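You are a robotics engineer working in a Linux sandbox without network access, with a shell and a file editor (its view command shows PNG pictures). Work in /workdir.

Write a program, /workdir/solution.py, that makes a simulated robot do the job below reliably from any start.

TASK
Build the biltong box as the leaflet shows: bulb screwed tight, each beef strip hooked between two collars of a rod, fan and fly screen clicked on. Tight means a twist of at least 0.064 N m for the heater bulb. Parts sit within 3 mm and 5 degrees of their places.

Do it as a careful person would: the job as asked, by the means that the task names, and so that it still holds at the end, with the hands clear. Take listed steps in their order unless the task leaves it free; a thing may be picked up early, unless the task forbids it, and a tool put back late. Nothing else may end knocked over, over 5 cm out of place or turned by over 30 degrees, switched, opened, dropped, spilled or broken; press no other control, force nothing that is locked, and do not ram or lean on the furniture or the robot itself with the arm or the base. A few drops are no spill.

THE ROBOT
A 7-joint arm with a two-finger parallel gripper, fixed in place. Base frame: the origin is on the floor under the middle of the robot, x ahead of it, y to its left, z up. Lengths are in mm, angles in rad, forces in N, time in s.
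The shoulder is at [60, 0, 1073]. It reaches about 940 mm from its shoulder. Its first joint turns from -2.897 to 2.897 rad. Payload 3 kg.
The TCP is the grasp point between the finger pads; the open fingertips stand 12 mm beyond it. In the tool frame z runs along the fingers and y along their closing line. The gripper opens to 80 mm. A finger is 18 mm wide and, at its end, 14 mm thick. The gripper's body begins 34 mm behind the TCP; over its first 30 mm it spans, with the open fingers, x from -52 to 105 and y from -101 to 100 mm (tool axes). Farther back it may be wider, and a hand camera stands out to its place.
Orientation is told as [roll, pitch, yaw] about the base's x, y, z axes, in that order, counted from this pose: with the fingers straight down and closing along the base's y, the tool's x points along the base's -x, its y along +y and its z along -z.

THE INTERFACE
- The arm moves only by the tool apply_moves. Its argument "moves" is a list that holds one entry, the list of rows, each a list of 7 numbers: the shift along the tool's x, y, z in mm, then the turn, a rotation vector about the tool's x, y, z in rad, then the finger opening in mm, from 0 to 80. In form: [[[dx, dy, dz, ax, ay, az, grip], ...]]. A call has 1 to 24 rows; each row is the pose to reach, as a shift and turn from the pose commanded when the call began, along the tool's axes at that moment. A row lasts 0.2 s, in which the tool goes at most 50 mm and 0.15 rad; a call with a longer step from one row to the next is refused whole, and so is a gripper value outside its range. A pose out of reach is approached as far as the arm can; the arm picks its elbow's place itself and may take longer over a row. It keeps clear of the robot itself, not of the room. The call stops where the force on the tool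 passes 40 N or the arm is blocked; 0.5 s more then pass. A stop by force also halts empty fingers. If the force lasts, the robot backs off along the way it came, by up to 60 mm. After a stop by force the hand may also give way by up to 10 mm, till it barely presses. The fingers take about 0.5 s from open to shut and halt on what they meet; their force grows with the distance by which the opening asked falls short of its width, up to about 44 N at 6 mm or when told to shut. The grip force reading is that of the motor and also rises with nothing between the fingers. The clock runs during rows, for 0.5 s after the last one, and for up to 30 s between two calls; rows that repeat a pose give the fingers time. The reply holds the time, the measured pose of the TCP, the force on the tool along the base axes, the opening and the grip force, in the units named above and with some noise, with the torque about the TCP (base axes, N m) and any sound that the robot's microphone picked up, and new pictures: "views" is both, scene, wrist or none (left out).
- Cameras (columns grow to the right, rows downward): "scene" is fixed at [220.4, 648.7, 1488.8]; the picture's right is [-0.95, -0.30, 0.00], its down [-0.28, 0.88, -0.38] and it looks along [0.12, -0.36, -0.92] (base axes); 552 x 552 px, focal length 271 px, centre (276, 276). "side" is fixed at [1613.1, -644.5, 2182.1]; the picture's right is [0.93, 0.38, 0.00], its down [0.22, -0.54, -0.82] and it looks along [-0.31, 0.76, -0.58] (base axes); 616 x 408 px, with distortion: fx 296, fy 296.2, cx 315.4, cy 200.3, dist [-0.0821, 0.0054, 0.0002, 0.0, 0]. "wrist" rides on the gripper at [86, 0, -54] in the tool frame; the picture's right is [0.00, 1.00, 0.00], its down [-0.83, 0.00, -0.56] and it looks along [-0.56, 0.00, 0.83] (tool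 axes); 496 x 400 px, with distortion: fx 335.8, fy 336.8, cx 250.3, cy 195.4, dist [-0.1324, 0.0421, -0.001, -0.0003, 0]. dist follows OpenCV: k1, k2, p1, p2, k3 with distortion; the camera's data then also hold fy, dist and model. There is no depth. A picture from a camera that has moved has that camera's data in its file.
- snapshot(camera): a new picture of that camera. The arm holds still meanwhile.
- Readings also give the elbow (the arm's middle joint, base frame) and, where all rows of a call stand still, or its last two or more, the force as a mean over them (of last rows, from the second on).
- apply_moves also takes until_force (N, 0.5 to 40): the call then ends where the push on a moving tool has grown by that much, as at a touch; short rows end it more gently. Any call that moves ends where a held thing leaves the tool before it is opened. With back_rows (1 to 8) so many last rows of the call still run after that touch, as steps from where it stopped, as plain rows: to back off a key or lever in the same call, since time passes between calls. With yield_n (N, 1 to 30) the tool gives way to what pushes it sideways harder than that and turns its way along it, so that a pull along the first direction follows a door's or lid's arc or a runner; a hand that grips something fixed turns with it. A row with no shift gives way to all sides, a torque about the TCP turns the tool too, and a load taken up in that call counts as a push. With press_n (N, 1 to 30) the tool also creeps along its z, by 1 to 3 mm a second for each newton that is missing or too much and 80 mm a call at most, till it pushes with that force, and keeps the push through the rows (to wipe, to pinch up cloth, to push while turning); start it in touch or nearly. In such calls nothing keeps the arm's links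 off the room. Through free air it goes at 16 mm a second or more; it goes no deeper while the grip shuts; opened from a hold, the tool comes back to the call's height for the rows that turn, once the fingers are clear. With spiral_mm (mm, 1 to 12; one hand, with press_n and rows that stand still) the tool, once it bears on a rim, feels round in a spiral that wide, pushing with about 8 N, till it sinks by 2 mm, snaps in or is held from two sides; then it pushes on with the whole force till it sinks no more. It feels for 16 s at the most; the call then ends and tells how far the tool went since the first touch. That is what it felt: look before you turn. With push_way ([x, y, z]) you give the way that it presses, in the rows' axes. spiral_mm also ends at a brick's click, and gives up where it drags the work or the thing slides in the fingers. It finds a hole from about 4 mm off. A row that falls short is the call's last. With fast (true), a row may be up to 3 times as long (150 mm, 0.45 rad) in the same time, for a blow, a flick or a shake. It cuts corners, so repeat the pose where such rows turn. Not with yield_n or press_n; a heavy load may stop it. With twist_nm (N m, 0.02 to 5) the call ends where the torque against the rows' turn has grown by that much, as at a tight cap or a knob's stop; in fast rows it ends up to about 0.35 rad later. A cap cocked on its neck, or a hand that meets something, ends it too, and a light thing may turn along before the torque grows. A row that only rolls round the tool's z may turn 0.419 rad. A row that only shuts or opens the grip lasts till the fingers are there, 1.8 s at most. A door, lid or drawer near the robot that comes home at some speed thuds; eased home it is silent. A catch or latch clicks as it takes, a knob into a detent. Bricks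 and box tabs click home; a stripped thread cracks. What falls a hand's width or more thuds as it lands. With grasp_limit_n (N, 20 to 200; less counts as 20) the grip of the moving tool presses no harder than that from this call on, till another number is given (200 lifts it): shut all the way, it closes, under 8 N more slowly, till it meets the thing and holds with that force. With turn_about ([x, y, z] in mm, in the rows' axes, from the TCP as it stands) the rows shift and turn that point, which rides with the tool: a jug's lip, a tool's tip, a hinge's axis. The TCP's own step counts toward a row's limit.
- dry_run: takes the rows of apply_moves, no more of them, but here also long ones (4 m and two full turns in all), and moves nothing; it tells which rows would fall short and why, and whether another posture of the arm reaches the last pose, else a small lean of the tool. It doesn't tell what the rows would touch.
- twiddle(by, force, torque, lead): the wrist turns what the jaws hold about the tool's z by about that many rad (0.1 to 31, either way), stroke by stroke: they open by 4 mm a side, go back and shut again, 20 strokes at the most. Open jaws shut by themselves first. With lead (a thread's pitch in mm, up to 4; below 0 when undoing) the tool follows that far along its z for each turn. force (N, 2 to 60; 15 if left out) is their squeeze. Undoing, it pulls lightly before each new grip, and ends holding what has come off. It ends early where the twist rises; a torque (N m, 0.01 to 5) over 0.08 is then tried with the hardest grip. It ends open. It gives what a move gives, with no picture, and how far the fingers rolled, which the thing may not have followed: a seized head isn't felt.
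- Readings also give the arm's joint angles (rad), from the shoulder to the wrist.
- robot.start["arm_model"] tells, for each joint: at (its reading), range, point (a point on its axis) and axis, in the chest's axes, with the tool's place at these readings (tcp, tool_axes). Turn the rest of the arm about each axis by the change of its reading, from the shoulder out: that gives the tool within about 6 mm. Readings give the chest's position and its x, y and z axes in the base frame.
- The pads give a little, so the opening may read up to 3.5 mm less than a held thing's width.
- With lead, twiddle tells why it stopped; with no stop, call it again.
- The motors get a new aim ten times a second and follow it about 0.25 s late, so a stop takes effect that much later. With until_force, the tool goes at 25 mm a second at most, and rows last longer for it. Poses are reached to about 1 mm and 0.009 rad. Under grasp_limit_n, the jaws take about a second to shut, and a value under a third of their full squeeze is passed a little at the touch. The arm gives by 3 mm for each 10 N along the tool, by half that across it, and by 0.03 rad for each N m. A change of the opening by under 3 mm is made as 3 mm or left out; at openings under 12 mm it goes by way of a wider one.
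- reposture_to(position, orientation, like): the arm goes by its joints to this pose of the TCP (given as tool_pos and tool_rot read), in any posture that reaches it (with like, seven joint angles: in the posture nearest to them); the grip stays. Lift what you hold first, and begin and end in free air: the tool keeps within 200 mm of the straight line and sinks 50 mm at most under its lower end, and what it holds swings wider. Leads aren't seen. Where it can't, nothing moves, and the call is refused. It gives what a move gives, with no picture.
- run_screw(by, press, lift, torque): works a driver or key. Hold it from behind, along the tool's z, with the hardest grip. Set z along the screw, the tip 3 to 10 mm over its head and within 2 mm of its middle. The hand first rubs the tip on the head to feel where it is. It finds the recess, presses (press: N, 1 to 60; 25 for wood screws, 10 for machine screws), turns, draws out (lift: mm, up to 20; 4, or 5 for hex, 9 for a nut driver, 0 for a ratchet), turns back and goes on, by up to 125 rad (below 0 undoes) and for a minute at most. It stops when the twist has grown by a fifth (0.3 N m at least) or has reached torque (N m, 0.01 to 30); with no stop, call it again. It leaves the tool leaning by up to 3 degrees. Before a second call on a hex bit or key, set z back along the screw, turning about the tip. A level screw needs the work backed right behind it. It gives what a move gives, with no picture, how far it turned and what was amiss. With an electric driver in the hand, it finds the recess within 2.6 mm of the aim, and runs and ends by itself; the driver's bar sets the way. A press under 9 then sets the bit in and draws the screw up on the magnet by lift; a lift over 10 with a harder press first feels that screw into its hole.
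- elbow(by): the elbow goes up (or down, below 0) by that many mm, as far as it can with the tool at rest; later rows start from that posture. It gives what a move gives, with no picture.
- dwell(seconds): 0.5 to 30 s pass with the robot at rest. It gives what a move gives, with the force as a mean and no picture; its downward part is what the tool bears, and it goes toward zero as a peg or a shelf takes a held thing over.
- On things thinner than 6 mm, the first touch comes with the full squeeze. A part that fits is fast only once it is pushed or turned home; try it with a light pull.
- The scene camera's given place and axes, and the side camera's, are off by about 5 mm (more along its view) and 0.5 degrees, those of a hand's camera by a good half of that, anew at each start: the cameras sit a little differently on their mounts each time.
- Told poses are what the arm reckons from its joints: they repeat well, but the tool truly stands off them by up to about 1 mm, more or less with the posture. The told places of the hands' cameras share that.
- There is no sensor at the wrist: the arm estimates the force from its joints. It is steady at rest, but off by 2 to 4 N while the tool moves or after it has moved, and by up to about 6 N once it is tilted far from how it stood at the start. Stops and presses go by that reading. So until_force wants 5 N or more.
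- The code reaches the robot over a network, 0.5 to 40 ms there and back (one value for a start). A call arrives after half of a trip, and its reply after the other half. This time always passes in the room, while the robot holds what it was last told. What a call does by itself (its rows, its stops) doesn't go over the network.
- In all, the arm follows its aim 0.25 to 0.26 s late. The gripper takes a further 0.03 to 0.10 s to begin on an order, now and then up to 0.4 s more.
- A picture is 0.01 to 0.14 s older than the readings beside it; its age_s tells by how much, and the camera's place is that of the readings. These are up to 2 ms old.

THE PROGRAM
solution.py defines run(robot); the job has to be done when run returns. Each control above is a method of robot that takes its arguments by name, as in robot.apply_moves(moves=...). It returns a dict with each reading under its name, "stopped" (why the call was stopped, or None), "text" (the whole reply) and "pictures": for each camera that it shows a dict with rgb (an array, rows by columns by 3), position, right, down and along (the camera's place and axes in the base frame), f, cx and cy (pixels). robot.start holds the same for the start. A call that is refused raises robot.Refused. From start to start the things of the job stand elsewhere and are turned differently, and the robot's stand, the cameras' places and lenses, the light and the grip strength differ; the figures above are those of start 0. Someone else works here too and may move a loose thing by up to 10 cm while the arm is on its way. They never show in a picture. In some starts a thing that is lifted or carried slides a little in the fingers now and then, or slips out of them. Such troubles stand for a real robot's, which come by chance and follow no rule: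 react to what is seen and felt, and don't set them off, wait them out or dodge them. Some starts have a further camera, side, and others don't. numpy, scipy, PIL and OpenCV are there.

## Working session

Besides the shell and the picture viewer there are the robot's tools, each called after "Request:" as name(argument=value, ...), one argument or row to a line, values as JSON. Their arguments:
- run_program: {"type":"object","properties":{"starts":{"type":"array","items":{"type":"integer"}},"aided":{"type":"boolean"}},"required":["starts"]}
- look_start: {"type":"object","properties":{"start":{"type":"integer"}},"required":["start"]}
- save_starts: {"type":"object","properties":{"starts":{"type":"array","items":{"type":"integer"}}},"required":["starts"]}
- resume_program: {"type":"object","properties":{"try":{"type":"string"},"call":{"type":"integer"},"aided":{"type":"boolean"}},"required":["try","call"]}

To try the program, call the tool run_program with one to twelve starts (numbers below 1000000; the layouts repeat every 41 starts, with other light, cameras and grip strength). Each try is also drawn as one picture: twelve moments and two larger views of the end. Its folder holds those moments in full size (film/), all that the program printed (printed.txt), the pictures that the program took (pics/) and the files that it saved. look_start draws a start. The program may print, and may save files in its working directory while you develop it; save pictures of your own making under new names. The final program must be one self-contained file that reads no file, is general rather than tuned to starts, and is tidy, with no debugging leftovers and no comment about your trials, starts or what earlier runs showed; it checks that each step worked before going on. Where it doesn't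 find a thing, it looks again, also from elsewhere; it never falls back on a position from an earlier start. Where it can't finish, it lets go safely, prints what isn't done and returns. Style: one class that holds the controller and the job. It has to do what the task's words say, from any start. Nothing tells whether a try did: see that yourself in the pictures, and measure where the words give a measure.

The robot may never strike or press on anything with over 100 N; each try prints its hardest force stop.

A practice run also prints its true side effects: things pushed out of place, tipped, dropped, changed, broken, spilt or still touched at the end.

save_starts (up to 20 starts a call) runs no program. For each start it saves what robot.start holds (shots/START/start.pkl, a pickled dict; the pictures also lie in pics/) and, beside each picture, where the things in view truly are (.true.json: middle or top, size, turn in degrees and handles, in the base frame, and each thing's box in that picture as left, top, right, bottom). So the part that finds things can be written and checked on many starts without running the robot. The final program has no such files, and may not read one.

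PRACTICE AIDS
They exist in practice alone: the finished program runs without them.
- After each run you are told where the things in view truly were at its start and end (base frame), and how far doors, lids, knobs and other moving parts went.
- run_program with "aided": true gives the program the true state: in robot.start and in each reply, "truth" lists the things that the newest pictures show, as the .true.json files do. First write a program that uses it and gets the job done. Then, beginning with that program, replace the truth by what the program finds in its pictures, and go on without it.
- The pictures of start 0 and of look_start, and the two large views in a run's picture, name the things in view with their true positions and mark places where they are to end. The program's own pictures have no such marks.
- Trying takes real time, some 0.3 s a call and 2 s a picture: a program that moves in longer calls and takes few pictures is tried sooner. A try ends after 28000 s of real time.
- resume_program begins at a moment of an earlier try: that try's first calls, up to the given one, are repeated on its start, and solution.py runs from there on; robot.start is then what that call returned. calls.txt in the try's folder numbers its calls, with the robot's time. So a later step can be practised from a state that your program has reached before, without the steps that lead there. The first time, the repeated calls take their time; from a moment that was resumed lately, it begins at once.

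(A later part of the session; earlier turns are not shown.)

```bash
cd /workdir; sed -n 1,435p solution.py
```

```text
"""Builds the biltong box as its leaflet shows.

Every thing is found by matching a model of its edges to pictures of the wrist camera, which is
calibrated on the box frame first. Lengths are in mm, angles in rad; poses are 4 x 4 matrices.
"""
import contextlib
import itertools
import re
from functools import partial

import cv2
import numpy as np
from scipy import ndimage
from scipy.spatial.transform import Rotation

X, Y, Z = np.eye(3)
DEG = np.pi / 180
FINGERS_DOWN = np.diag([-1.0, 1.0, -1.0])

# The hand camera in the tool frame; the rows are the picture's right, down and along.
CAMERA_AT = np.array([86.5, 0.0, -54.0])
CAMERA_AXES = np.array([[0.0, 1.0, 0.0], [-0.8271, 0.0, -0.5621], [-0.5621, 0.0, 0.8271]])

# The arm: TCP to the wrist along the tool and across it, and the wrist's least and greatest distance from the shoulder.
WRIST_BACK, WRIST_ASIDE, FOLDED, STRETCH = 207.0, 88.0, 212.0, 714.0
# The variances with which it reaches a place and an orientation.
SCATTER = np.diag(np.repeat([0.5, 0.005], 3) ** 2)

# Weights of red, green and blue in which a thing stands out from what lies round it.
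BRIGHT, WHITE, WOOD = (0.3, 0.6, 0.1), (0.0, 0.3, 0.7), (0.7, 0.6, -0.3)
TEAL, SLATE = (-1.0, 0.7, 0.3), (-0.5, 0.0, 1.5)

# The heights of the table and of a rod's axis in the rod rest.
TABLE, ROD_HEIGHT = 740.0, 17.6


def unit(v):
    return v / np.maximum(np.linalg.norm(v, axis=-1, keepdims=True), 1e-9)


def wrap(angle, period=2 * np.pi):
    return (angle + period / 2) % period - period / 2


def pose(at=(0, 0, 0), turn=(0, 0, 0)):
    """The pose with this place and this rotation vector or matrix."""
    result = np.eye(4)
    result[:3, :3] = turn if np.ndim(turn) == 2 else cv2.Rodrigues(np.array(turn, float))[0]
    result[:3, 3] = at
    return result


def shift(x=0.0, y=0.0, z=0.0):
    return pose((x, y, z))


def spin(axis, angle, about=(0, 0, 0)):
    """A turn about the line through a point."""
    return pose(about) @ pose(turn=np.multiply(axis, angle)) @ pose(np.negative(about))


def hand(at, yaw=0.0):
    """The tool pose with the fingers straight down; the camera looks along yaw."""
    return pose(at, Z * yaw) @ pose(turn=FINGERS_DOWN)


def inverse(p):
    return np.linalg.inv(p)


def carry(p, points):
    """Points given in the frame of a pose, as seen from outside it."""
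    return np.asarray(points, float) @ p[:3, :3].T + p[:3, 3]


def rotvec(p):
    return Rotation.from_matrix(p[:3, :3]).as_rotvec()


def yaw_of(p):
    return np.arctan2(p[1, 0], p[0, 0])


def apart(a, b):
    """The level distance between two poses."""
    return np.linalg.norm(a[:2, 3] - b[:2, 3])


def between(a, b, share):
    step = inverse(a) @ b
    return a @ pose(step[:3, 3] * share, rotvec(step) * share)


def best_of(fits):
    """Of (pose, share) pairs the one with the greatest share."""
    return max(fits, key=lambda fit: fit[1], default=(None, 0.0))


def edge(a, b, out, face, sign=0, rim=False, step=5.0, radius=0.0):
    """Samples of a straight edge of a face: place, outward direction, face normal, radius, sign, rim.

    The sign is 1 where the face is brighter than what lies beyond the edge and -1 where it is darker.
    A rim counts only where it is the thing's outline.
    """
    a, b = np.array(a, float), np.array(b, float)
    count = max(2, int(round(np.linalg.norm(b - a) / step)))
    places = a + np.outer((np.arange(count) + 0.5) / count, b - a)
    return np.c_[places, np.tile(np.r_[out, face, radius, sign, rim], (count, 1))]


def block(low, high, sign=0, step=5.0):
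    """The outline of a box."""
    middle, half = np.add(low, high) / 2, np.subtract(high, low) / 2
    edges = []
    for (face, out, along), s, t in itertools.product(itertools.permutations((X, Y, Z)), (1, -1), (1, -1)):
        centre = middle + half * (s * face + t * out)
        edges.append(edge(centre - half * along, centre + half * along, t * out, s * face, sign, True, step))
    return np.vstack(edges)


def ring(centre, radius, sign=0, hole=False, rim=False, face=Z, step=2.5):
    """The outer edge of a disc, or the edge of a hole."""
    count = max(10, int(2 * np.pi * radius / step))
    angles = np.arange(count) * 2 * np.pi / count
    out = np.outer(np.cos(angles), Y) + np.outer(np.sin(angles), np.cross(face, Y))
    return np.c_[np.add(centre, radius * out), -out if hole else out,
                 np.tile(np.r_[face, 0.0, sign, rim], (count, 1))]


def barrel(a, b, radius, sign=0, step=3.0):
    """The two sides that a cylinder shows from wherever it is seen."""
    axis = unit(np.subtract(b, a))
    return np.vstack([edge(a, b, axis, 0 * Z, sign, False, step, side * radius) for side in (1, -1)])


def cylinder(a, b, radius, sign=0):
    """The outline of a cylinder along x or z."""
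    axis = unit(np.subtract(b, a))
    ends = np.vstack([ring(b, radius, sign, rim=True, face=axis), ring(a, radius, sign, rim=True, face=-axis)])
    return np.vstack([barrel(a, b, radius, sign), ends, ends[:, [0, 1, 2, 6, 7, 8, 3, 4, 5, 9, 10, 11]]])


def moved(p, samples):
    turn = p[:3, :3].T
    return np.c_[carry(p, samples[:, :3]), samples[:, 3:6] @ turn, samples[:, 6:9] @ turn, samples[:, 9:]]


def mirrored(*edges, axes=(0, 1)):
    """These edges with their mirror images along these axes."""
    samples = np.vstack(edges)
    for axis in axes:
        samples = np.vstack([samples, moved(np.diag(1.0 - 2 * np.eye(4)[axis]), samples)])
    return samples


def plan_view(samples):
    """The samples of known sign that outline a thing from above."""
    samples = samples.copy()
    lying = (samples[:, 9] != 0) & (samples[:, 5] == 0)
    samples[lying, 3:6] = np.cross(samples[lying, 3:6], Z) * np.sign(samples[lying, 9:10])
    samples[lying, :3] += samples[lying, 3:6] * np.abs(samples[lying, 9:10])
    return samples[(lying | (samples[:, 8] > 0.999)) & (samples[:, 10] != 0)]


def model(*edges, colour=BRIGHT, period=np.pi, solids=()):
    """A thing's edges, those to search by, the turn after which it looks the same, and the boxes that hide edges."""
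    edges = np.vstack(edges)
    return dict(edges=edges, key=plan_view(edges), colour=np.array(colour, np.float32), period=period,
                solids=np.array(solids, float).reshape(-1, 2, 3))


def only(samples, test):
    """The samples whose x, y and z pass a test."""
    return samples[test(*samples[:, :3].T)]


def top_face(low, high, sign=1, step=5.0):
    edges = block(low, high, sign, step)
    edges[:, 11] = 0
    return edges[edges[:, 8] == 1]


def frame_model():
    post = [only(block((88, 58, 24), (110, 80, 224), 1, 8),
                 lambda x, y, z: (z > 25) & ((z < 223) | (x > 109) | (y > 79)))]
    for s in (1, -1):
        x, y = 99 + 2.4 * s, 69 + 2.4 * s
        post += [edge((x, 58, 34), (x, 58, 224), -s * X, -Y, 1, step=12),
                 edge((88, y, 34), (88, y, 224), -s * Y, -X, 1, step=12),
                 edge((x, 59, 224), (x, 64, 224), -s * X, Z, 1, step=2),
                 edge((89, y, 224), (94, y, 224), -s * Y, Z, 1, step=2)]
    base = only(block((-110, -80, 4), (110, 80, 24), 1), lambda x, y, z: (z < 24) | (abs(x) < 87) | (abs(y) < 57))
    posts = [np.sort([(88 * s, 58 * t, 0), (110 * s, 80 * t, 224)], axis=0) for s in (1, -1) for t in (1, -1)]
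    frame = model(mirrored(*post), base, ring((0, 0, 40), 13.2, 1, rim=True), ring((0, 0, 40), 7, 1, hole=True),
                  solids=posts)
    return dict(frame, key=np.vstack([frame["key"], *(top_face(*box, step=2.5) for box in posts)]))


def bulb_model():
    lower = ring((0, 0, 27.2), 12.5, 1, rim=True, face=-Z)
    return model(barrel((0, 0, 30), (0, 0, 44), 13.1, 1), ring((0, 0, 46.9), 12.4, 1, rim=True), lower,
                 lower[:, [0, 1, 2, 6, 7, 8, 3, 4, 5, 9, 10, 11]], colour=WHITE, period=0)


def plate_model():
    holes = mirrored(ring((68, 40, 3), 3.7, 1, hole=True))
    return model(block((-83, -53, 0), (83, 53, 3), 1), holes, colour=WHITE,
                 solids=[(-3.3, -21, 3), (3.3, 21, 19)])


def rod_model():
    def part(start, end, radius, sign):
        return (barrel if sign > 0 else cylinder)((start, 0, ROD_HEIGHT), (end, 0, ROD_HEIGHT), radius, sign)

    return model(mirrored(part(0, 15, 5.85, 1), part(17, 31, 3.9, 1), part(38, 47, 3.9, 1), part(54, 101, 3.9, 1),
                          part(33, 35.7, 6.7, -1), part(49, 51.7, 6.7, -1), part(103.5, 111, 6.7, -1), axes=(0,)))


def lid_model():
    return model(block((-110, -80, 8), (110, 80, 18), 1), ring((0, 0, 28), 28.3, -1, rim=True),
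                 ring((0, 0, 18), 28.3, -1), solids=[(-18, -18, 18), (18, 18, 28)])


def hook_model():
    profile = np.array([(0, y, z) for y, z in ((-8.6, 127), (-8.6, 121.3), (-5.6, 121.3), (-5.6, 125.7), (0, 129.7),
                                               (5.6, 125.7), (5.6, 110), (-1.5, 102), (-1.5, 97), (1.5, 97),
                                               (1.5, 99.5), (8.8, 108.5), (8.8, 127))])
    sides = []
    for (a, b), face in itertools.product(zip(profile, profile[1:]), (X, -X)):
        out = unit(np.cross(b - a, X))
        sides += [edge(a + 3 * face, b + 3 * face, out, face, 1, True, 1.5),
                  edge(a + 3 * face, b + 3 * face, face, out, 1, True, 1.5)]
    return model(block((-3, -7, 132.7), (3, 7, 148), 1, 2), *sides, colour=WHITE, period=2 * np.pi,
                 solids=[(-3, -7, 130), (3, 7, 148), (-3, 5.6, 108), (3, 8.8, 130)])


def is_beef(rgb):
    return rgb[..., 0] - rgb[..., 1] > 0.42 * (rgb[..., 0] + rgb[..., 1] + 10)


def strip_model():
    """A hook with its beef strip."""
    hook = hook_model()
    meat = only(block((-11, -3.5, 29), (11, 3.5, 104), -1, 2),
                lambda x, y, z: (abs(z - 66) < 30) | (z < 30) & (abs(x) < 7))
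    return dict(hook, edges=np.vstack([hook["edges"], meat]))


def stand_model():
    upright, base = ((113, -11.7, 11), (122, 11.7, 132.7)), ((-122, -39.7, 0), (122, 39.7, 11))
    end = [only(block(*upright, 0, 4), lambda x, y, z: (z > 40) & (z < 132)), top_face(*upright, step=2),
           only(top_face(*base, step=2), lambda x, y, z: (x == 122) & (abs(y) > 12))]
    return model(only(top_face(*base, step=9), lambda x, y, z: abs(x) < 122), mirrored(*end, axes=(0,)),
                 barrel((-110, 0, 125), (110, 0, 125), 4, 0, 16), colour=WOOD,
                 solids=[upright, ((-122, -11.7, 11), (-113, 11.7, 132.7))])


def panel_model(kind):
    if kind == "end":
        teeth = [block((start, -2, 211), (end, 2, 212), 1, 3) for start, end in ((7, 29), (43, 64.5))]
        sides = [edge((x, y, 176), (x, y, 207), way * X, y / 2 * Y, 0, True, 4)
                 for x, way in ((4.5, -1), (31.5, 1), (40.5, -1)) for y in (2, -2)]
        outline = only(block((-64.5, -2, 12), (64.5, 2, 212)), lambda x, y, z: (z > 50) & (z < 211))
        return model(mirrored(only(np.vstack(teeth), lambda x, y, z: z == 212), *sides, axes=(0,)), outline)
    outline = only(block((-94.5, -2, 12), (94.5, 2, 212), 1), lambda x, y, z: (z > 20) & ((z < 205) | (abs(x) < 89)))
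    return model(outline, colour=WHITE)


def rack_model(panels):
    """The rack with these panels in it."""
    bars = [((-50, y + start, 10), (50, y + end, 41))
            for y in (-60, -20, 20, 60) for start, end in ((-12, -2.6), (2.6, 12))]
    key = np.vstack([top_face((-75, -85, 0), (75, 85, 10.4)), *(top_face(*bar) for bar in bars)])
    edges, solids = [key], bars
    for kind, slot, _ in panels:
        edges.append(moved(shift(y=slot) @ spin(X, 0.014), panel_model(kind)["edges"]))
        if kind != "clear":
            solids.append(carry(shift(y=slot), BULK[kind][0]) - [0 * Z, 36 * Z * (kind == "end")])
            key = only(key, lambda x, y, z: (y < slot + 50 * (z < 12)) | (z > 50))
        if kind == "white":
            sides = [edge((94.5, slot - 2, z), (94.5, slot - 1, z), X, Z, 1, step=0.2) for z in (110, 145, 180, 205)]
            key = np.vstack([key, mirrored(*sides, edge((0, slot, 212), (90, slot, 212), Y, Z, 1), axes=(0,))])
    return dict(model(*edges, period=2 * np.pi, solids=solids), key=key)


def rack_bulk(panels):
    boxes = [((-75, -85, 0), (75, 85, 12)), ((-50, -72, 0), (50, 72, 41))]
    return boxes + [carry(shift(y=slot), BULK[kind][0]) + [-6 * Y, 6 * Y] for kind, slot, _ in panels]


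SHAPES = dict(
    frame=frame_model(), bulb=bulb_model(), plate=plate_model(), rod=rod_model(), lid=lid_model(),
    hook=hook_model(), strip=strip_model(), stand=stand_model(), end=panel_model("end"), white=panel_model("white"),
    clear=panel_model("clear"),
    fan=model(cylinder(0 * Z, 29.5 * Z, 24.1, 1), ring(29.5 * Z, 20.9, 1, hole=True), colour=SLATE, period=0),
    screen=model(cylinder(0 * Z, 13 * Z, 27.2, 1), colour=TEAL, period=0))

# The share of a thing's edges that must be seen for it to count as found.
ENOUGH = dict(frame=0.48, bulb=0.75, plate=0.65, rod=0.65, lid=0.6, hook=0.6, stand=0.45, end=0.55, white=0.55,
              clear=0.4, fan=0.6, screen=0.68, rack=0.35, strip=0.47)

# The steps by which the edges of a thing nearly repeat.
PITCHES = dict(rod=16 * X, rack=40 * Y)

# The share that must be seen once it is built in.
SEATED = dict(bulb=0.6, plate=0.55, end=0.4, white=0.45, clear=0.4, rod=0.5, hook=0.35, lid=0.45, fan=0.5, screen=0.5)

# The room that things take up, as boxes (low corner, high corner) in their own frames.
BULK = dict(
    frame=[((-110, -83, 0), (110, 80, 24)), *SHAPES["frame"]["solids"]],
    stand=[((-122, -40, 0), (122, 40, 12)), ((-122, -7, 118), (122, 7, 132)), *SHAPES["stand"]["solids"],
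           ((-106, -10, 28), (106, 10, 148))],
    cradle=[((-111, -50, 0), (111, 50, 25))], holder=[((-22, -22, 0), (22, 22, 17))],
    bulb=[((-13, -13, 0), (13, 13, 48))], plate=[((-83, -53, 0), (83, 53, 3)), ((-4, -21, 0), (4, 21, 19))],
    lid=[((-110, -80, 0), (110, 80, 18)), ((-28, -28, 0), (28, 28, 28))],
    fan=[((-24, -24, 0), (24, 24, 30))], screen=[((-27, -27, 0), (27, 27, 13))],
    end=[((-64.5, -2, 12), (64.5, 2, 212))], white=[((-94.5, -2, 12), (94.5, 2, 212))],
    clear=[((-94.5, -2, 12), (94.5, 2, 212))], rod=[((-111, -7, 11), (111, 7, 24))],
    **dict.fromkeys(("hook", "strip"), [((-3, -10, 100), (3, 10, 148)), ((-13, -6, 28), (13, 6, 105))]))

# The things that the camera sees well enough in the fingers to tell whether they have slid.
WATCHED = ("bulb", "plate", "rod", "hook", "lid", "fan", "screen")


def skin(low, high, step=14.0):
    """Points all over the surface of a box."""
    axes = [np.linspace(a, b, int((b - a) / step) + 2) for a, b in zip(low, high)]
    grid = np.stack(np.meshgrid(*axes), axis=-1).reshape(-1, 3)
    return grid[np.any((grid == low) | (grid == high), axis=1)]


# The hand and its neck, without the fingers, in the tool frame, and the wrist's housing with its axis along z.
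HAND = np.vstack([skin((-20, -102, -64), (20, 102, -34)), skin((-32, -102, -126), (32, 102, -64)),
                  skin((-53, -35, -160), (-32, 35, -58)), skin((32, -46, -160), (46, 46, -90)),
                  skin((46, -46, -100), (108, 46, -44)), skin((46, -30, -160), (90, 30, -100)),
                  *(ring(-back * Z, 46, step=14)[:, :3] for back in range(175, 266, 15))])
HOUSING = np.vstack([ring(along * Z, 50 if along < 120 else 38, step=14)[:, :3] for along in range(-56, 131, 15)])

# The height from which a thing is let down to its seat, where that is far.
ENTRIES = dict(end=205, white=205, clear=205, hook=130)
HOLDERS = dict(bulb="holder", rod="cradle", hook="stand", end="rack", white="rack", clear="rack")

# Each panel's kind, its slot in the rack and its side of the frame; where the rods and the strips go.
PANELS = [("end", -60, pose((99, 0, 12), Z * np.pi / 2)), ("end", -20, pose((-99, 0, 12), Z * np.pi / 2)),
          ("white", 60, shift(0, 69, 12)), ("clear", 20, shift(0, -69, 12))]
NEAR_SLOT = -60
SAG = spin(X, -0.02, 12 * Z)
ROD_SEATS = [shift(0, y, 191.7 - ROD_HEIGHT) for y in (36, 0, -36)]
STRIP_SEATS = [pose((x, y, 66.6), Z * np.pi) for y in (36, 0, -36) for x in (42.3, -42.3)]
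PLATE_SEAT = shift(z=74.5)
VENT_HEIGHTS = dict(fan=18.0, screen=38.0)
BULB_SEATS = [pose(27.7 * Z, Z * side * np.pi / 2) for side in (1, -1)]


def steps_round(*rings):
    """No step, and level steps in all directions for each (length, count)."""
    return [0 * Z] + [carry(pose(turn=Z * 2 * np.pi * k / count), length * X)
                      for length, count in rings for k in range(count)]


# The steps from its first place by which a thing may be slid over the table to make room.
SHOVES = dict(frame=steps_round((11, 4), (21, 8), (32, 12), (42, 24)), rack=steps_round((15, 6), (30, 12), (44, 24)),
              lid=steps_round((21, 4), (42, 12)), cradle=[Y * step for step in range(-42, 43, 21)])

# The way by which a hook comes off its bar, in its own frame.
UNHOOK = [shift(z=11.5), shift(y=15, z=11.5), shift(y=15, z=30)]


def either_way(seat):
    """A pose and the same pose turned end for end."""
    return [seat, seat @ spin(Z, np.pi)]


def round_grasps(height, most_lean=24):
    """Grasps from all sides on a round thing, with their costs."""
    return [(0.6 * abs(lean), hand((height + 0.08 * abs(lean)) * Z, yaw * DEG) @ spin(Y, lean * DEG))
            for yaw in range(0, 360, 20) for lean in range(-most_lean, most_lean + 1, 8)]


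def panel_grasps(kind):
    """Grasps along a panel's top edge, upright or leaning, with their costs; the best is deep and in the middle."""
    offsets = (0, 18, 52) if kind == "end" else (0, 35, 66, 82)
    spots = [(0, 194), *((offset, 203) for offset in offsets)]
    return [(0.25 * offset + 0.5 * lean + 0.4 * (height - 194),
             pose((side * offset, 0, height), Y * side * lean * DEG) @ hand(0 * Z, yaw))
            for (offset, height), lean, side, yaw in itertools.product(spots, range(0, 49, 8), (1, -1), (0, np.pi))
            if (side > 0 or offset or lean) and (lean <= 32 or offset == offsets[-1])]


def strip_grasps(height, leans, sides, offsets):
    """Grasps across a fallen strip at this height, the hand leaning from its top by these angles to these sides."""
    return [(0.2 * lean + 10 * (side % 180 != 90) + 2 * (back - 4),
             pose(height * Z, Z * side * DEG) @ spin(Y, lean * DEG) @ hand((aside, 0, back), yaw))
            for lean, side, yaw, (aside, back) in itertools.product(leans, sides, (0, np.pi), offsets)]


TAB_GRASPS = strip_grasps(141, range(0, 65, 8), range(0, 360, 90), [(0, 4), (4, 4), (0, 8)])
MEAT_GRASPS = {height: strip_grasps(height, (30, 38, 46, 60, 75, 90, 105, 120), range(0, 360, 30), [(0, 4), (0, 8)])
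               for height in (66, 88, 42)}
STRIP_POINTS = skin((-8, -4, 28), (8, 4, 148))

GRASPS = dict(
    post=[(0.0, hand((x, y, 213), yaw)) for x in (99, -99) for y in (69, -69) for yaw in (np.pi / 2, -np.pi / 2)],
    bulb=round_grasps(47), fan=round_grasps(25), screen=round_grasps(14),
    lid=[(0.0, hand(31.5 * Z, flat * DEG)) for flat in range(15, 360, 30)],
    end=panel_grasps("end"), white=panel_grasps("white"), clear=panel_grasps("clear"),
    plate=[(0.4 * abs(lean) + 0.3 * abs(offset), hand((0, offset, 17.5 + 0.08 * abs(lean)), yaw) @ spin(Y, lean * DEG))
           for offset in (0, 10, -10) for lean in range(-32, 33, 8) for yaw in (np.pi / 2, -np.pi / 2)],
    rod=[(0.3 * abs(roll) + 0.2 * abs(offset) + 0.6 * abs(lean),
          pose((offset, 0, ROD_HEIGHT), X * roll * DEG) @ hand(5 * Z, yaw) @ spin(Y, lean * DEG))
         for offset in (0, 42, -42) for lean in range(-24, 25, 12) for roll in range(-24, 25, 6) for yaw in (0, np.pi)
         if roll ** 2 + lean ** 2 < 750],
    hook=[(0.6 * abs(lean), hand((147 + 0.06 * abs(lean)) * Z, yaw) @ spin(Y, lean * DEG))
          for yaw in (0, np.pi) for lean in range(-24, 25, 8)])

# The opening with which the fingers come to a thing, and the thing's least and greatest width.
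JAWS = dict(post=(40, 22, 22), bulb=(44, 26, 26), plate=(22, 8, 8), end=(18, 6, 4), white=(18, 6, 4), clear=(18, 6, 4),
            rod=(20, 7.8, 13.4), hook=(24, 6, 14), strip=(36, 6, 28), lid=(72, 55.7, 56.6), fan=(66, 48.2, 48.2),
            screen=(72, 53.6, 53.6))

# The squeeze for things that the hardest grip would spoil.
SQUEEZES = dict(bulb=20, hook=25, strip=20)

# The opening that holds a hook's tab by its faces, where it is too thin for the squeeze to be limited.
THIN_TAB = 1.4

# The strain at a thing's seat beyond which it is rather put down and taken anew.
REGRASP = 22.0


class BiltongBox:
    """The controller and the job."""

    def __init__(self, robot):
        self.robot = robot
```

```bash
cd /workdir; sed -n 434,1060p solution.py
```

```text
    def __init__(self, robot):
        self.robot = robot
        self.mishaps = (RuntimeError, ValueError, robot.Refused)
        self.reply = robot.start
        self.grip = 80.0
        self.resync()
        arm, chest = robot.start["arm_model"], np.array(robot.start["chest position"])
        self.joint_zero, self.joint_range = np.array(arm["at"]), np.array(arm["range"])
        self.joint_points, self.joint_axes = arm["point"] + chest, unit(np.array(arm["axis"]))
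        self.tool_zero = pose(arm["tcp"] + chest, np.transpose(arm["tool_axes"]))
        self.shoulder = self.joint_points[1]
        self.camera_fix = np.zeros(6)
        self.ceiling = 250.0
        self.place, self.shapes, self.bulk = {}, dict(SHAPES), dict(BULK)
        self.panels = list(PANELS)
        self.stock_rack(self.panels)
        self.load, self.held = None, np.eye(4)
        self.origin = self.goal = self.fallen = None
        self.barred = []
        self.spare_rods, self.homes, self.left = [], {}, {}
        self.handles = [("post", np.eye(4))]
        self.pegs = [shift(x=37 * k - 92.5) for k in range(len(STRIP_SEATS))]
        self.snaps = 0

    # ------------------------------------------------------------------ the arm

    @property
    def tool(self):
        turn = Rotation.from_euler("xyz", self.reply["tool_rot"]).as_matrix()
        return pose(self.reply["tool_pos"], turn @ FINGERS_DOWN)

    @property
    def force(self):
        return np.array(self.reply["contact_force"])

    def azimuth(self, point):
        return np.arctan2(*(point[:3] - self.shoulder)[1::-1])

    def stretch(self, tools):
        """How far the wrist is from the shoulder at these tool poses."""
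        tools = np.asarray(tools)
        along = tools[..., :3, 2]
        wrist = tools[..., :3, 3] - WRIST_BACK * along - self.shoulder
        height = np.sum(wrist * along, axis=-1)
        return np.hypot(height, np.sqrt(np.sum(wrist ** 2, axis=-1) - height ** 2) - WRIST_ASIDE)

    def twist(self, tool):
        """The hand's turn from the arm's plane, and its lean as a rotation vector."""
        axis = np.cross(-Z, tool[:3, 2])
        lean = unit(axis) * np.arctan2(np.linalg.norm(axis), -tool[2, 2])
        upright = pose(turn=-lean) @ tool @ pose(turn=FINGERS_DOWN)
        return wrap(yaw_of(upright) - self.azimuth(tool[:3, 3]) - 45 * DEG) + 45 * DEG, lean

    def links(self, joints):
        """A point on each joint's axis, the axes and the tool's pose at these joint angles."""
        chain, points, axes = np.eye(4), [], []
        for point, axis, angle in zip(self.joint_points, self.joint_axes, joints - self.joint_zero):
            points.append(carry(chain, point))
            axes.append(chain[:3, :3] @ axis)
            chain = chain @ spin(axis, angle, point)
        return np.array(points), np.array(axes), chain @ self.tool_zero

    def joints_for(self, tool, joints=None):
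        """Joint angles that reach a pose, near the given ones or else with the elbow up; or None."""
        if joints is None:
            joints = [self.azimuth(tool[:3, 3]), 0.3, 0.0, 1.6, 0.0, 1.2, -self.twist(tool)[0]]
        low, high = self.joint_range[:, 0] + 0.12, self.joint_range[:, 1] - 0.12
        low[3] = 0.55
        for _ in range(60):
            points, axes, now = self.links(np.array(joints))
            miss = np.r_[tool[:3, 3] - now[:3, 3], 200 * rotvec(tool @ inverse(now))]
            if np.linalg.norm(miss) < 0.5:
                return np.array(joints)
            slope = np.c_[np.cross(axes, now[:3, 3] - points), 200 * axes].T
            change = slope.T @ np.linalg.solve(slope @ slope.T + 50 * np.eye(6), miss)
            joints = np.clip(joints + change * min(1.0, 0.3 / np.abs(change).max()), low, high)
        return None

    def reaches(self, *tools):
        return all(FOLDED <= self.stretch(t) <= STRETCH and abs(self.azimuth(t[:3, 3])) < 100 * DEG
                   and self.joints_for(t) is not None for t in tools)

    def line(self, start, end, step=45.0, turn=0.13):
        way = inverse(start) @ end
        count = int(max(np.linalg.norm(way[:3, 3]) / step, np.linalg.norm(rotvec(way)) / turn)) + 1
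        return [between(start, end, (i + 1) / count) for i in range(count)]

    def resync(self):
        """Takes the measured pose for the commanded one."""
        self.aim, self.doubt = self.tool, 4 * SCATTER

    def track(self, aim):
        """Follows the commanded pose, which the arm does not tell, with a Kalman filter on the measured one."""
        lever = np.eye(6)
        lever[:3, 3:] = np.cross(np.eye(3), (aim - self.aim)[:3, 3]).T
        self.aim, self.doubt = aim, lever @ self.doubt @ lever.T + SCATTER * np.repeat([0.1, 0.005], 3)
        if np.linalg.norm(self.force) < 5 and not self.reply["stopped"]:
            gain = self.doubt @ np.linalg.inv(self.doubt + SCATTER)
            change = gain @ np.r_[(self.tool - aim)[:3, 3], rotvec(self.tool @ inverse(aim))]
            self.aim = pose(change[:3]) @ spin(change[3:], 1.0, aim[:3, 3]) @ aim
            self.doubt = self.doubt - gain @ self.doubt

    def move(self, *tools, step=45.0, **options):
        """Goes in straight lines through these poses. False if the arm stopped before the last."""
        path = [self.aim]
        for tool in tools:
            path += self.line(path[-1], tool, step)
        for first in range(1, len(path), 21):
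            batch = [self.aim] + self.line(self.aim, path[first], 49.0, 0.145) + path[first + 1:first + 21]
            steps = [inverse(self.aim) @ tool for tool in batch[1:]]
            rows = [[*map(float, np.r_[s[:3, 3], rotvec(s)]), float(self.grip)] for s in steps]
            self.reply = self.robot.apply_moves(moves=[rows], **options)
            self.snaps += bool(re.search(r"heard:.*(snap|click)", self.reply["text"]))
            if self.load and ("left the tool" in (self.reply["stopped"] or "")
                              or self.reply["opening"] < JAWS[self.load][1] - 4):
                self.resync()
                raise RuntimeError(f"the {self.unload()} slipped out of the fingers")
            touch = re.search(r"row (\d+): the force on the tool changed", self.reply["stopped"] or "")
            if touch:
                start, end = batch[int(touch[1]) - 1:int(touch[1]) + 1]
                way = (end - start)[:3, 3]
                self.track(between(start, end, np.clip((self.tool - start)[:3, 3] @ way / (way @ way + 1e-6), -1, 2)))
                return False
            miss = inverse(self.tool) @ batch[-1]
            give = 6 + 0.6 * np.linalg.norm(self.force)
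            if self.reply["stopped"] or np.linalg.norm(miss[:3, 3]) > give or np.linalg.norm(rotvec(miss)) > 0.1:
                self.resync()
                self.barred.append(carry(self.tool, -WRIST_BACK * Z))
                return False
            self.track(batch[-1])
        return True

    def go(self, *tools, **options):
        """Like move, where nothing may be in the way."""
        if not self.move(*tools, **options):
            raise RuntimeError(f"the arm was held up: {self.reply['stopped'] or 'it fell short'}")

    def feel(self, tool, force=10.0, step=10.0):
        """Goes slowly to a pose. False if it touched something on the way."""
        return self.move(tool, step=step, until_force=force)

    def jaws(self, opening, **options):
        """Opens or shuts the fingers and tells the opening reached."""
        self.grip = opening
        self.move(self.aim, self.aim, **options)
        return self.reply["opening"]

    def arc(self, start, end):
        """Poses from one to the other round the robot's stand, the hand turning as its joint allows."""
        ends = []
        for tool in (start, end):
            twist, lean = self.twist(tool)
            ends.append(np.r_[np.linalg.norm(tool[:2, 3] - self.shoulder[:2]), self.azimuth(tool[:3, 3]),
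                              tool[2, 3], twist, lean])
        way = ends[1] - ends[0]
        length = np.linalg.norm([way[0], way[1] * max(ends[0][0], ends[1][0]), way[2]])
        count = int(max(length / 45, (abs(way[1] + way[3]) + np.linalg.norm(way[4:])) / 0.13)) + 1
        path = []
        for share in (np.arange(count) + 1) / count:
            radius, azimuth, height, twist, *lean = ends[0] + way * share
            at = [*(self.shoulder[:2] + radius * np.array([np.cos(azimuth), np.sin(azimuth)])), height]
            path.append(pose(at, lean) @ hand(0 * Z, azimuth + twist))
        return path

    def within_reach(self, tool):
        """The pose, moved toward the robot or away from it as far as the arm needs."""
        inward = unit((self.shoulder - tool[:3, 3]) * [1, 1, 0])
        for _ in range(200):
            stretch = self.stretch(tool)
            if FOLDED <= stretch <= STRETCH:
                break
            tool = pose(2 * inward * np.sign(stretch - FOLDED)) @ tool
        return tool

    def raised(self, tool):
        """The pose, lifted till the hand and its load are above everything on the table."""
        points = [HAND[::5], [(0, -54, 12), (0, 54, 12)]]
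        points += [carry(self.held, skin(*box, 500)) for box in self.bulk.get(self.load, [])]
        lowest = carry(tool, np.vstack(points))[:, 2].min()
        return self.within_reach(shift(z=max(0.0, TABLE + self.ceiling - lowest)) @ tool)

    def reposture(self, tool, joints):
        """Goes by the joints to a pose, in the posture nearest to these angles."""
        turn = Rotation.from_matrix(tool[:3, :3] @ FINGERS_DOWN).as_euler("xyz")
        with contextlib.suppress(self.robot.Refused):
            self.reply = self.robot.reposture_to(position=tool[:3, 3].tolist(), orientation=turn.tolist(),
                                                 like=joints.tolist())
            self.resync()

    def right_elbow(self, slack):
        """Brings the elbow to where clearance() expects it, with the tool at rest. False if it is there already."""
        joints = self.joints_for(self.aim)
        if joints is None:
            return False
        now, wanted = (self.links(np.array(angles))[0][3] for angles in (self.reply["joint angles"], joints))
        if np.linalg.norm(now - wanted) < slack:
            return False
        self.reposture(self.aim, joints)
        return True

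    def travel(self, tool):
        """Rises till it is clear of everything, crosses over and comes down."""
        up, over = self.raised(self.aim), self.raised(tool)
        way = self.line(self.aim, up) + [self.raised(p) for p in self.arc(up, over)]
        if not self.move(*map(self.within_reach, way)):
            high = self.hover(over, 60)
            joints = self.joints_for(high)
            if self.reply["stopped"] or joints is None or self.raised(self.aim)[2, 3] > self.aim[2, 3] + 15:
                raise RuntimeError(f"the arm was held up: {self.reply['stopped'] or 'it fell short'}")
            self.move(self.hover(self.aim, 60))
            self.reposture(high, joints)
            self.go(over)
        low = tool[2, 3] < over[2, 3] - 60
        if self.right_elbow(10 if low else 30) or not np.allclose(over, tool):
            self.go(*map(self.within_reach, self.line(over, tool)[:-1]), tool, step=15)
    # ------------------------------------------------------------------ the camera

    def picture(self):
        """Takes a picture with the hand camera; the fingers and what they hold are masked out."""
        self.move(self.aim, self.aim)
        view = self.view_of(self.robot.snapshot(camera="wrist")["pictures"]["wrist"], self.reply["opening"])
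        if self.load in WATCHED:
            self.measure_load(view)
        for low, high in self.bulk.get(self.load, []):
            self.blind(view, carry(view["tool"] @ self.held, skin(np.subtract(low, 1.5), np.add(high, 1.5), 25)))
        return view

    def measure_load(self, view):
        """Notes how the held thing has slid in the fingers, if the picture clearly shows that it has."""
        shape = dict(self.shapes[self.load], edges=self.shapes[self.load]["edges"] * (np.arange(12) != 10))

        def match(held, free, reach):
            where, share = self.fit(shape, view["tool"] @ held, [view], free, reach, pivot=inverse(held))
            held = inverse(view["tool"]) @ where
            return held, share - 0.015 * np.linalg.norm((held @ inverse(self.held))[:3, 3])

        kept = match(self.held, (0.3, 0.5, 0.3, 0, 0.006, 0), 3)[1]
        held, share = best_of(match(self.held @ shift(z=-drop), (1.5, 0.5, 1.5, 0, 0.05, 0), 6)
                              for drop in range(-2, 15, 2))
        if share > max(0.34, kept + 0.12):
            self.held = held

    def view_of(self, shot, opening):
        """A picture with its camera's data and a mask of what the fingers leave free."""
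        left, _, right = np.linalg.svd(np.array([shot["right"], shot["down"], shot["along"]]).T)
        view = dict(rgb=shot["rgb"].astype(np.float32), told=pose(shot["position"], left @ right),
                    focal=np.array([shot["f"], shot.get("fy", shot["f"])]),
                    centre=np.array([shot["cx"], shot["cy"]]), dist=np.array(shot.get("dist", np.zeros(5))))
        view["tool"] = view["told"] @ inverse(pose(CAMERA_AT, CAMERA_AXES.T))
        view["free"] = np.ones(view["rgb"].shape[:2], np.uint8)
        for side in (1, -1):
            corners = [(x, side * (opening / 2 + y), z) for x in (-13, 13)
                       for y, z in ((-3, 15), (17, 15), (-3, -16), (34, -16))]
            self.blind(view, carry(view["tool"], corners))
        return view

    def blind(self, view, corners):
        """Marks what a convex body with these corners hides in a picture."""
        pixels = self.project(view, corners, np.zeros(6), everywhere=True)
        cv2.fillConvexPoly(view["free"], cv2.convexHull(np.clip(pixels, -3000, 3000).astype(np.int32)), 0)

    def eye(self, view, fix=None):
        """The camera's pose for a picture, with the correction found by calibration."""
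        fix = self.camera_fix if fix is None else fix
        return view["told"] @ pose(fix[:3], fix[3:] / 300)

    def project(self, view, points, fix=None, everywhere=False):
        """The pixels of these points; those far outside the picture come out as NaN."""
        local = carry(inverse(self.eye(view, fix)), points)
        flat = local[..., :2] / np.maximum(local[..., 2:], 1.0)
        square = np.sum(flat ** 2, axis=-1, keepdims=True)
        if not everywhere:
            flat = np.where(square < 1.4, flat, np.nan)
        k1, k2, p1, p2 = view["dist"][:4]
        square = np.minimum(square, 1.4)
        x, y = flat[..., :1], flat[..., 1:]
        skew = np.concatenate([2 * p1 * x * y + p2 * (square + 2 * x * x),
                               2 * p2 * x * y + p1 * (square + 2 * y * y)], axis=-1)
        return (flat * (1 + k1 * square + k2 * square ** 2) + skew) * view["focal"] + view["centre"]

    def sample(self, image, pixels, mode=cv2.INTER_LINEAR):
        grid = np.nan_to_num(pixels, nan=-9.0).astype(np.float32)
< truncated lines 283-367 >
... weight=weight, slack=np.maximum(0.9, 0.7 * scale),
                    goal=np.sum(pixels * normal, axis=1) + offset)

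    def fit(self, shape, where, views, free=(30, 30, 0.5, 0, 0, 0.5), reach=6.0, calibrate=False, pivot=np.eye(4)):
        """Moves a model onto its edges in the pictures.

        free tells how far it may be expected to shift along and turn about the axes of the pivot,
        a frame of its own.
        Returns its pose and the share of its visible edges that were found.
        """
        spread = np.r_[free, np.array([2.0, 2.0, 3.0, 2.0, 2.0, 2.0]) * calibrate]
        active = np.flatnonzero(spread)
        state = np.zeros(12)

        def posed(s):
            return where @ pivot @ pose(s[:3], s[3:6]) @ inverse(pivot)

        def misses(s, matches):
            p, fix = posed(s), self.camera_fix + s[6:]
            return np.nan_to_num(np.concatenate([
                np.sum(self.project(m["view"], carry(p, m["points"]), fix) * m["normal"], axis=1) - m["goal"]
                for m in matches]), nan=99.0)

        for width in np.r_[np.geomspace(reach, 1.5, 5), 1.5]:
            matches = [m for m in (self.match_edges(shape, posed(state), view, width) for view in views) if m]
            if not matches:
                return where, 0.0
            trust = np.concatenate([m["weight"] for m in matches])
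            for _ in range(2):
                miss = misses(state, matches)
                slope = np.array([(misses(state + 1e-3 * spread * np.eye(12)[i], matches) - miss) / 1e-3
                                  for i in active]).T
                weight = trust / (1 + (miss / (0.35 * width)) ** 2) ** 2
                prior = np.r_[state[:6], self.camera_fix][active] / spread[active]
                state[active] -= spread[active] * np.linalg.solve(
                    slope.T * weight @ slope + np.eye(len(active)), slope.T @ (weight * miss) + prior)
                self.camera_fix = self.camera_fix + state[6:]
                state[6:] = 0
        found = (np.abs(misses(state, matches)) < np.concatenate([m["slack"] for m in matches])) & (trust > 0)
        return posed(state), found.sum() / max(len(found), min(120, 0.2 * len(shape["edges"])))

    def candidates(self, shape, views, centre, radius, cell):
        """The poses round a point, and at its height, at which the model's key edges match best."""
        edges = shape["key"]
        border = int(np.abs(np.hypot(edges[:, 0], edges[:, 1])).max() / cell) + 2
        size = 2 * int(radius / cell) + 1
        axis = (np.arange(size + 2 * border) - size // 2 - border) * cell
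        floor = np.stack(np.meshgrid(axis + centre[0], axis + centre[1], [centre[2]]), axis=-1)[:, :, 0]
        layers = []
        for height in np.unique(edges[:, 2]):
            field, cover = np.zeros(floor.shape[:2] + (2,), np.float32), np.zeros(floor.shape[:2], np.float32)
            for view in views:
                pixels = self.project(view, floor + height * Z)
                seen = cv2.erode(self.sample(view["free"], pixels, cv2.INTER_NEAREST), np.ones((5, 5), np.uint8))
                flat = cv2.GaussianBlur(self.sample(view["rgb"] @ shape["colour"], pixels), (0, 0), 0.6)
                rise = np.dstack([cv2.Sobel(flat, cv2.CV_32F, 1, 0), cv2.Sobel(flat, cv2.CV_32F, 0, 1)])
                field += rise * (seen / (np.linalg.norm(rise, axis=2) + 60))[..., None]
                cover += seen
            field = cv2.GaussianBlur(field / (cover + 0.3)[..., None], (0, 0), 0.7)
            layer = edges[edges[:, 2] == height]
            layers.append((field[..., 0].copy(), field[..., 1].copy(), layer[::len(edges) // 150 + 1]))
        best, best_yaw = np.full((size, size), -np.inf, np.float32), np.zeros((size, size))
        for angle in np.arange(0, shape["period"] + 1e-6, 1.5 / border):
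            turn, score = pose(turn=Z * angle), np.zeros((size, size), np.float32)
            for rise_x, rise_y, layer in layers:
                cells = np.round(carry(turn, layer[:, :3])[:, :2] / cell).astype(int) + border
                for (i, j), (u, v, _) in zip(cells, -layer[:, 10:11] * carry(turn, layer[:, 3:6])):
                    score = cv2.scaleAdd(rise_x[j:j + size, i:i + size], u, score)
                    score = cv2.scaleAdd(rise_y[j:j + size, i:i + size], v, score)
            best_yaw[score > best] = angle
            best = np.maximum(best, score)
        found = []
        for _ in range(8):
            j, i = np.unravel_index(best.argmax(), best.shape)
            found.append(pose(floor[j + border, i + border], Z * best_yaw[j, i]))
            cv2.circle(best, (int(i), int(j)), 5, -1e9, -1)
        return found

    # ------------------------------------------------------------------ keeping clear

    def gap(self, points, without=()):
        """How near these points come to the things on the table, up to 30 mm."""
        least, points = 30.0, points[points[:, 2] < TABLE + self.ceiling + 10]
        for name in self.place.keys() - set(without):
            boxes, local = np.array(self.bulk[name]), (points - self.place[name][:3, 3]) @ self.place[name][:3, :3]
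            for axis in range(3):
                low, high = boxes[:, 0, axis].min() - 30, boxes[:, 1, axis].max() + 30
                local = local[(local[:, axis] > low) & (local[:, axis] < high)]
            if len(local):
                beyond = np.maximum(boxes[:, :1] - local, local - boxes[:, 1:])
                gaps = np.linalg.norm(np.maximum(beyond, 0), axis=2) + np.minimum(beyond.max(axis=2), 0)
                least = min(least, gaps.min())
        return least

    def clearance(self, tool, opening, without=()):
        """How far the hand and the wrist stay from other things at a pose; little where the wrist may flip over."""
        fingers = [(x, side * (opening / 2 + y), z) for x in (-9.5, 9.5) for side in (1, -1)
                   for y, z in ((0, 12), (14, 12), (15, 0), (16, -10), (20, -17), (24, -24), (28, -30))]
        body = carry(tool, HAND)
        room = min(self.gap(body), body[:, 2].min() - TABLE, self.gap(carry(tool, fingers), without))
        if room < 0 or carry(tool, -WRIST_BACK * Z)[2] - 160 * np.hypot(*tool[:2, 2]) > TABLE + 310:
            return room
        joints = self.joints_for(tool)
        if joints is None:
            return -np.inf
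        points, axes, _ = self.links(joints)
        housing = carry(pose(points[5], np.c_[axes[4], np.cross(axes[5], axes[4]), axes[5]]), HOUSING)
        outer = housing[::3][(housing[::3] - points[5]) @ axes[5] > 40]
        wrist = np.vstack([housing, *(outer - back * axes[4] for back in (40, 80, 120))])
        flipping = max(2.0, 20 - 100 * max(-0.25 - joints[5], abs(joints[4]) - 1.9))
        return min(room, 0.8 * (self.gap(wrist) - 5), wrist[:, 2].min() - TABLE - 10, flipping)

    def strain(self, tool, opening, without=(), rise=0.0):
        """How cramped and twisted the arm is at a pose; inf where it won't do or can't rise from there."""
        stretches = self.stretch([tool + shift(z=height) - np.eye(4) for height in (0, rise, 50, 100, 150, 200)])
        if stretches[:2].max() > STRETCH or stretches.min() < FOLDED:
            return np.inf
        twist = self.twist(tool)[0]
        room = self.clearance(tool, opening, without) if -2.25 < twist < 3.82 else 0.0
        if room <= 1:
            return np.inf
        cramped = max(0.0, 20 - room) ** 2 / 12 + max(0.0, stretches[:2].max() + 6 - STRETCH)
        return cramped + 1.5 * abs(twist) + 12 * (not -1.9 < twist < 3.4) + self.trespass(tool)

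    def cheapest(self, options, strain):
        """Of the (cost, pose) options the one with the least sum of cost and strain, and that sum."""
        least, best = np.inf, None
        for cost, option in sorted(options, key=lambda pair: pair[0]):
            if cost < least and cost + (extra := strain(option)) < least:
                least, best = cost + extra, option
        return least, best

    def best_grasp(self, name, where, grasps, opening, without=()):
        return self.cheapest(grasps, lambda g: self.strain(where @ g, opening, (name, HOLDERS.get(name), *without), 33))

    def best_seat(self, name, seats, grasp, opening):
        frame = self.place["frame"]
        return self.cheapest([(0.0, seat) for seat in seats],
                             lambda seat: self.strain(frame @ seat @ grasp, opening, (), ENTRIES.get(name, 0)))

    def seated(self, name, seats, opening):
        """A thing's grasps with the strain at its seat added to their costs; held off its middle, it could tip."""
        return [(cost + 0.02 * grasp[0, 3] ** 2 + self.best_seat(name, seats, grasp, opening)[0], grasp)
                for cost, grasp in GRASPS[name]]

    def choose(self, name, where, grasps, opening, without=()):
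        """The best of these grasps on a thing at a pose."""
        grasp = self.best_grasp(name, where, grasps, opening, without)[1]
        if grasp is None:
            raise RuntimeError(f"there is no room to take hold of the {name}")
        return grasp

    def footprint(self, name, *poses):
        """Points on the foot of a thing at these poses."""
        foot = np.vstack([skin(low, (*high[:2], min(high[2], 30))) for low, high in self.bulk[name] if low[2] < 30])
        return np.vstack([carry(where, foot) for where in poses])

    def span(self, name, where):
        """How near to the robot and how far from it the foot of a thing is at a pose."""
        corners = carry(where, skin(*self.bulk[name][0], 40))
        distances = np.linalg.norm(corners[:, :2] - self.shoulder[:2], axis=1)
        return distances.min(), distances.max()

    def beyond_things(self, point, *more):
        """How far a point lies outside the ring through the middles of the things and these further points."""
        corners = [where[:2, 3] for where in self.place.values()] + [other[:2] for other in more]
        return -cv2.pointPolygonTest(cv2.convexHull(np.float32(corners)), tuple(map(float, point[:2])), True)

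    def trespass(self, tool):
        """The cost of the wrist being where the arm was held up, or low beyond the parts, among tall things."""
        wrist = carry(tool, -WRIST_BACK * Z)
        if any(np.linalg.norm(wrist - point) < 70 for point in self.barred):
            return 40.0
        if wrist[2] > TABLE + 350:
            return 0.0
        left = unit(np.cross(Z, wrist - self.shoulder))
        return max(0.0, *(self.beyond_things(wrist + aside * left, self.shoulder) - 135 for aside in (130, -60)))

    def disturbed(self, name):
        """Whether a thing was last seen away from where the arm left it."""
        return name in self.left and apart(self.place[name], self.left[name]) > 20

    def plan_shove(self, name, trouble, through=()):
        """The least trouble that a thing gives near where it was found, and its pose for that; None if it may stay.

        What someone has moved is taken back to its former place only if it is of no use near the new one.
        """
        start, foot, without = self.place[name], self.footprint(name, np.eye(4)), (name, "rod", *through)
        homes = self.homes.setdefault(name, [start])
        if self.disturbed(name):
            homes.insert(0, start)
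        self.left[name] = start
        margin = min(4.0, self.gap(carry(start, foot), without)) - 0.1
        limit = max(690.0, *(self.span(name, home)[1] + 15 for home in homes))

        def cost(goal):
            self.place[name] = goal
            way = (carry(between(start, goal, share), foot) for share in (1.0, 0.6, 0.3))
            if goal is not start and (self.span(name, goal)[1] > limit
                                      or any(self.gap(points, without) < margin for points in way)):
                return np.inf
            return trouble(goal)

        options = [(0.0, start)]
        for home, step, turn in itertools.product(homes, SHOVES[name], np.linspace(-26, 26, 15)):
            goal = home @ pose(step, Z * turn * DEG)
            effort = 12 + 0.3 * apart(goal, start) + 0.4 * abs(yaw_of(inverse(start) @ goal)) / DEG
            options.append((effort + 100 * (apart(goal, homes[0]) > 46 > apart(start, homes[0])), goal))
        least, best = self.cheapest(options, cost)
        self.place[name] = start
        return least, None if best is start else best

    def drag(self, name, goal):
        """Slides a holder to a pose by the part of it that is in the fingers."""
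        handle = inverse(self.place[name]) @ self.aim
        try:
            self.move(*(where @ handle for where in self.line(self.place[name], goal, 4.0, 0.02)), until_force=25)
        finally:
            self.place[name] = self.left[name] = self.aim @ inverse(handle)

    def shove(self, name, goal, part, where):
        """Slides a thing over the table to a pose, by a part that is where."""
        start, opening = self.place[name], JAWS[part][0]
        self.place[name] = goal
        grasps = [(cost + self.strain(goal @ inverse(start) @ where @ grasp, opening, (name,)), grasp)
                  for cost, grasp in GRASPS[part]]
        self.place[name] = start
        handle = where @ self.choose(part, where, grasps, opening, (name,))
        self.grip = opening
        self.travel(self.hover(handle, 135 if part == "plate" else 33))
        if self.feel(handle, 12):
            self.jaws(0, grasp_limit_n=200)
            self.drag(name, goal)
            self.jaws(opening)
        self.go(self.within_reach(self.aim @ shift(z=-45)), step=15)

    # ------------------------------------------------------------------ finding things

    def polar(self, azimuth, radius, height=0.0):
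        return np.r_[self.shoulder[:2] + radius * np.array([np.cos(azimuth), np.sin(azimuth)]), TABLE + height]

    def on_table(self, where):
        """The pose, set level on the table."""
        return pose([*where[:2, 3], TABLE], Z * yaw_of(where))

    def distance(self, where):
        return np.linalg.norm(where[:2, 3] - self.shoulder[:2])

    def refit(self, name, where, views, free=None, reach=8.0):
        """A thing's pose near where it was thought to be, and the share of its edges that were seen."""
        shape = self.shapes[name]
        free = free or (30, 30, 0, 0, 0, 0.5 * (shape["period"] > 0))
        guesses = [where] + [where @ pose(side * PITCHES[name]) for side in (1, -1) if name in PITCHES]
        if reach > 4:
            guesses.append(self.fit(shape, self.fit(shape, where, views, free, 24)[0], views, free, 14)[0])
        found, share = best_of(self.fit(shape, guess, views, free, reach) for guess in guesses)
        return found, share

    def spot(self, name, views, centre, radius, heights=(0,), free=None, leeway=0.0):
        """All poses round a point at which the pictures show a thing of this kind, the best first."""
        fits = [self.refit(name, guess, views, free, 8 if free else 4) for height in heights
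```

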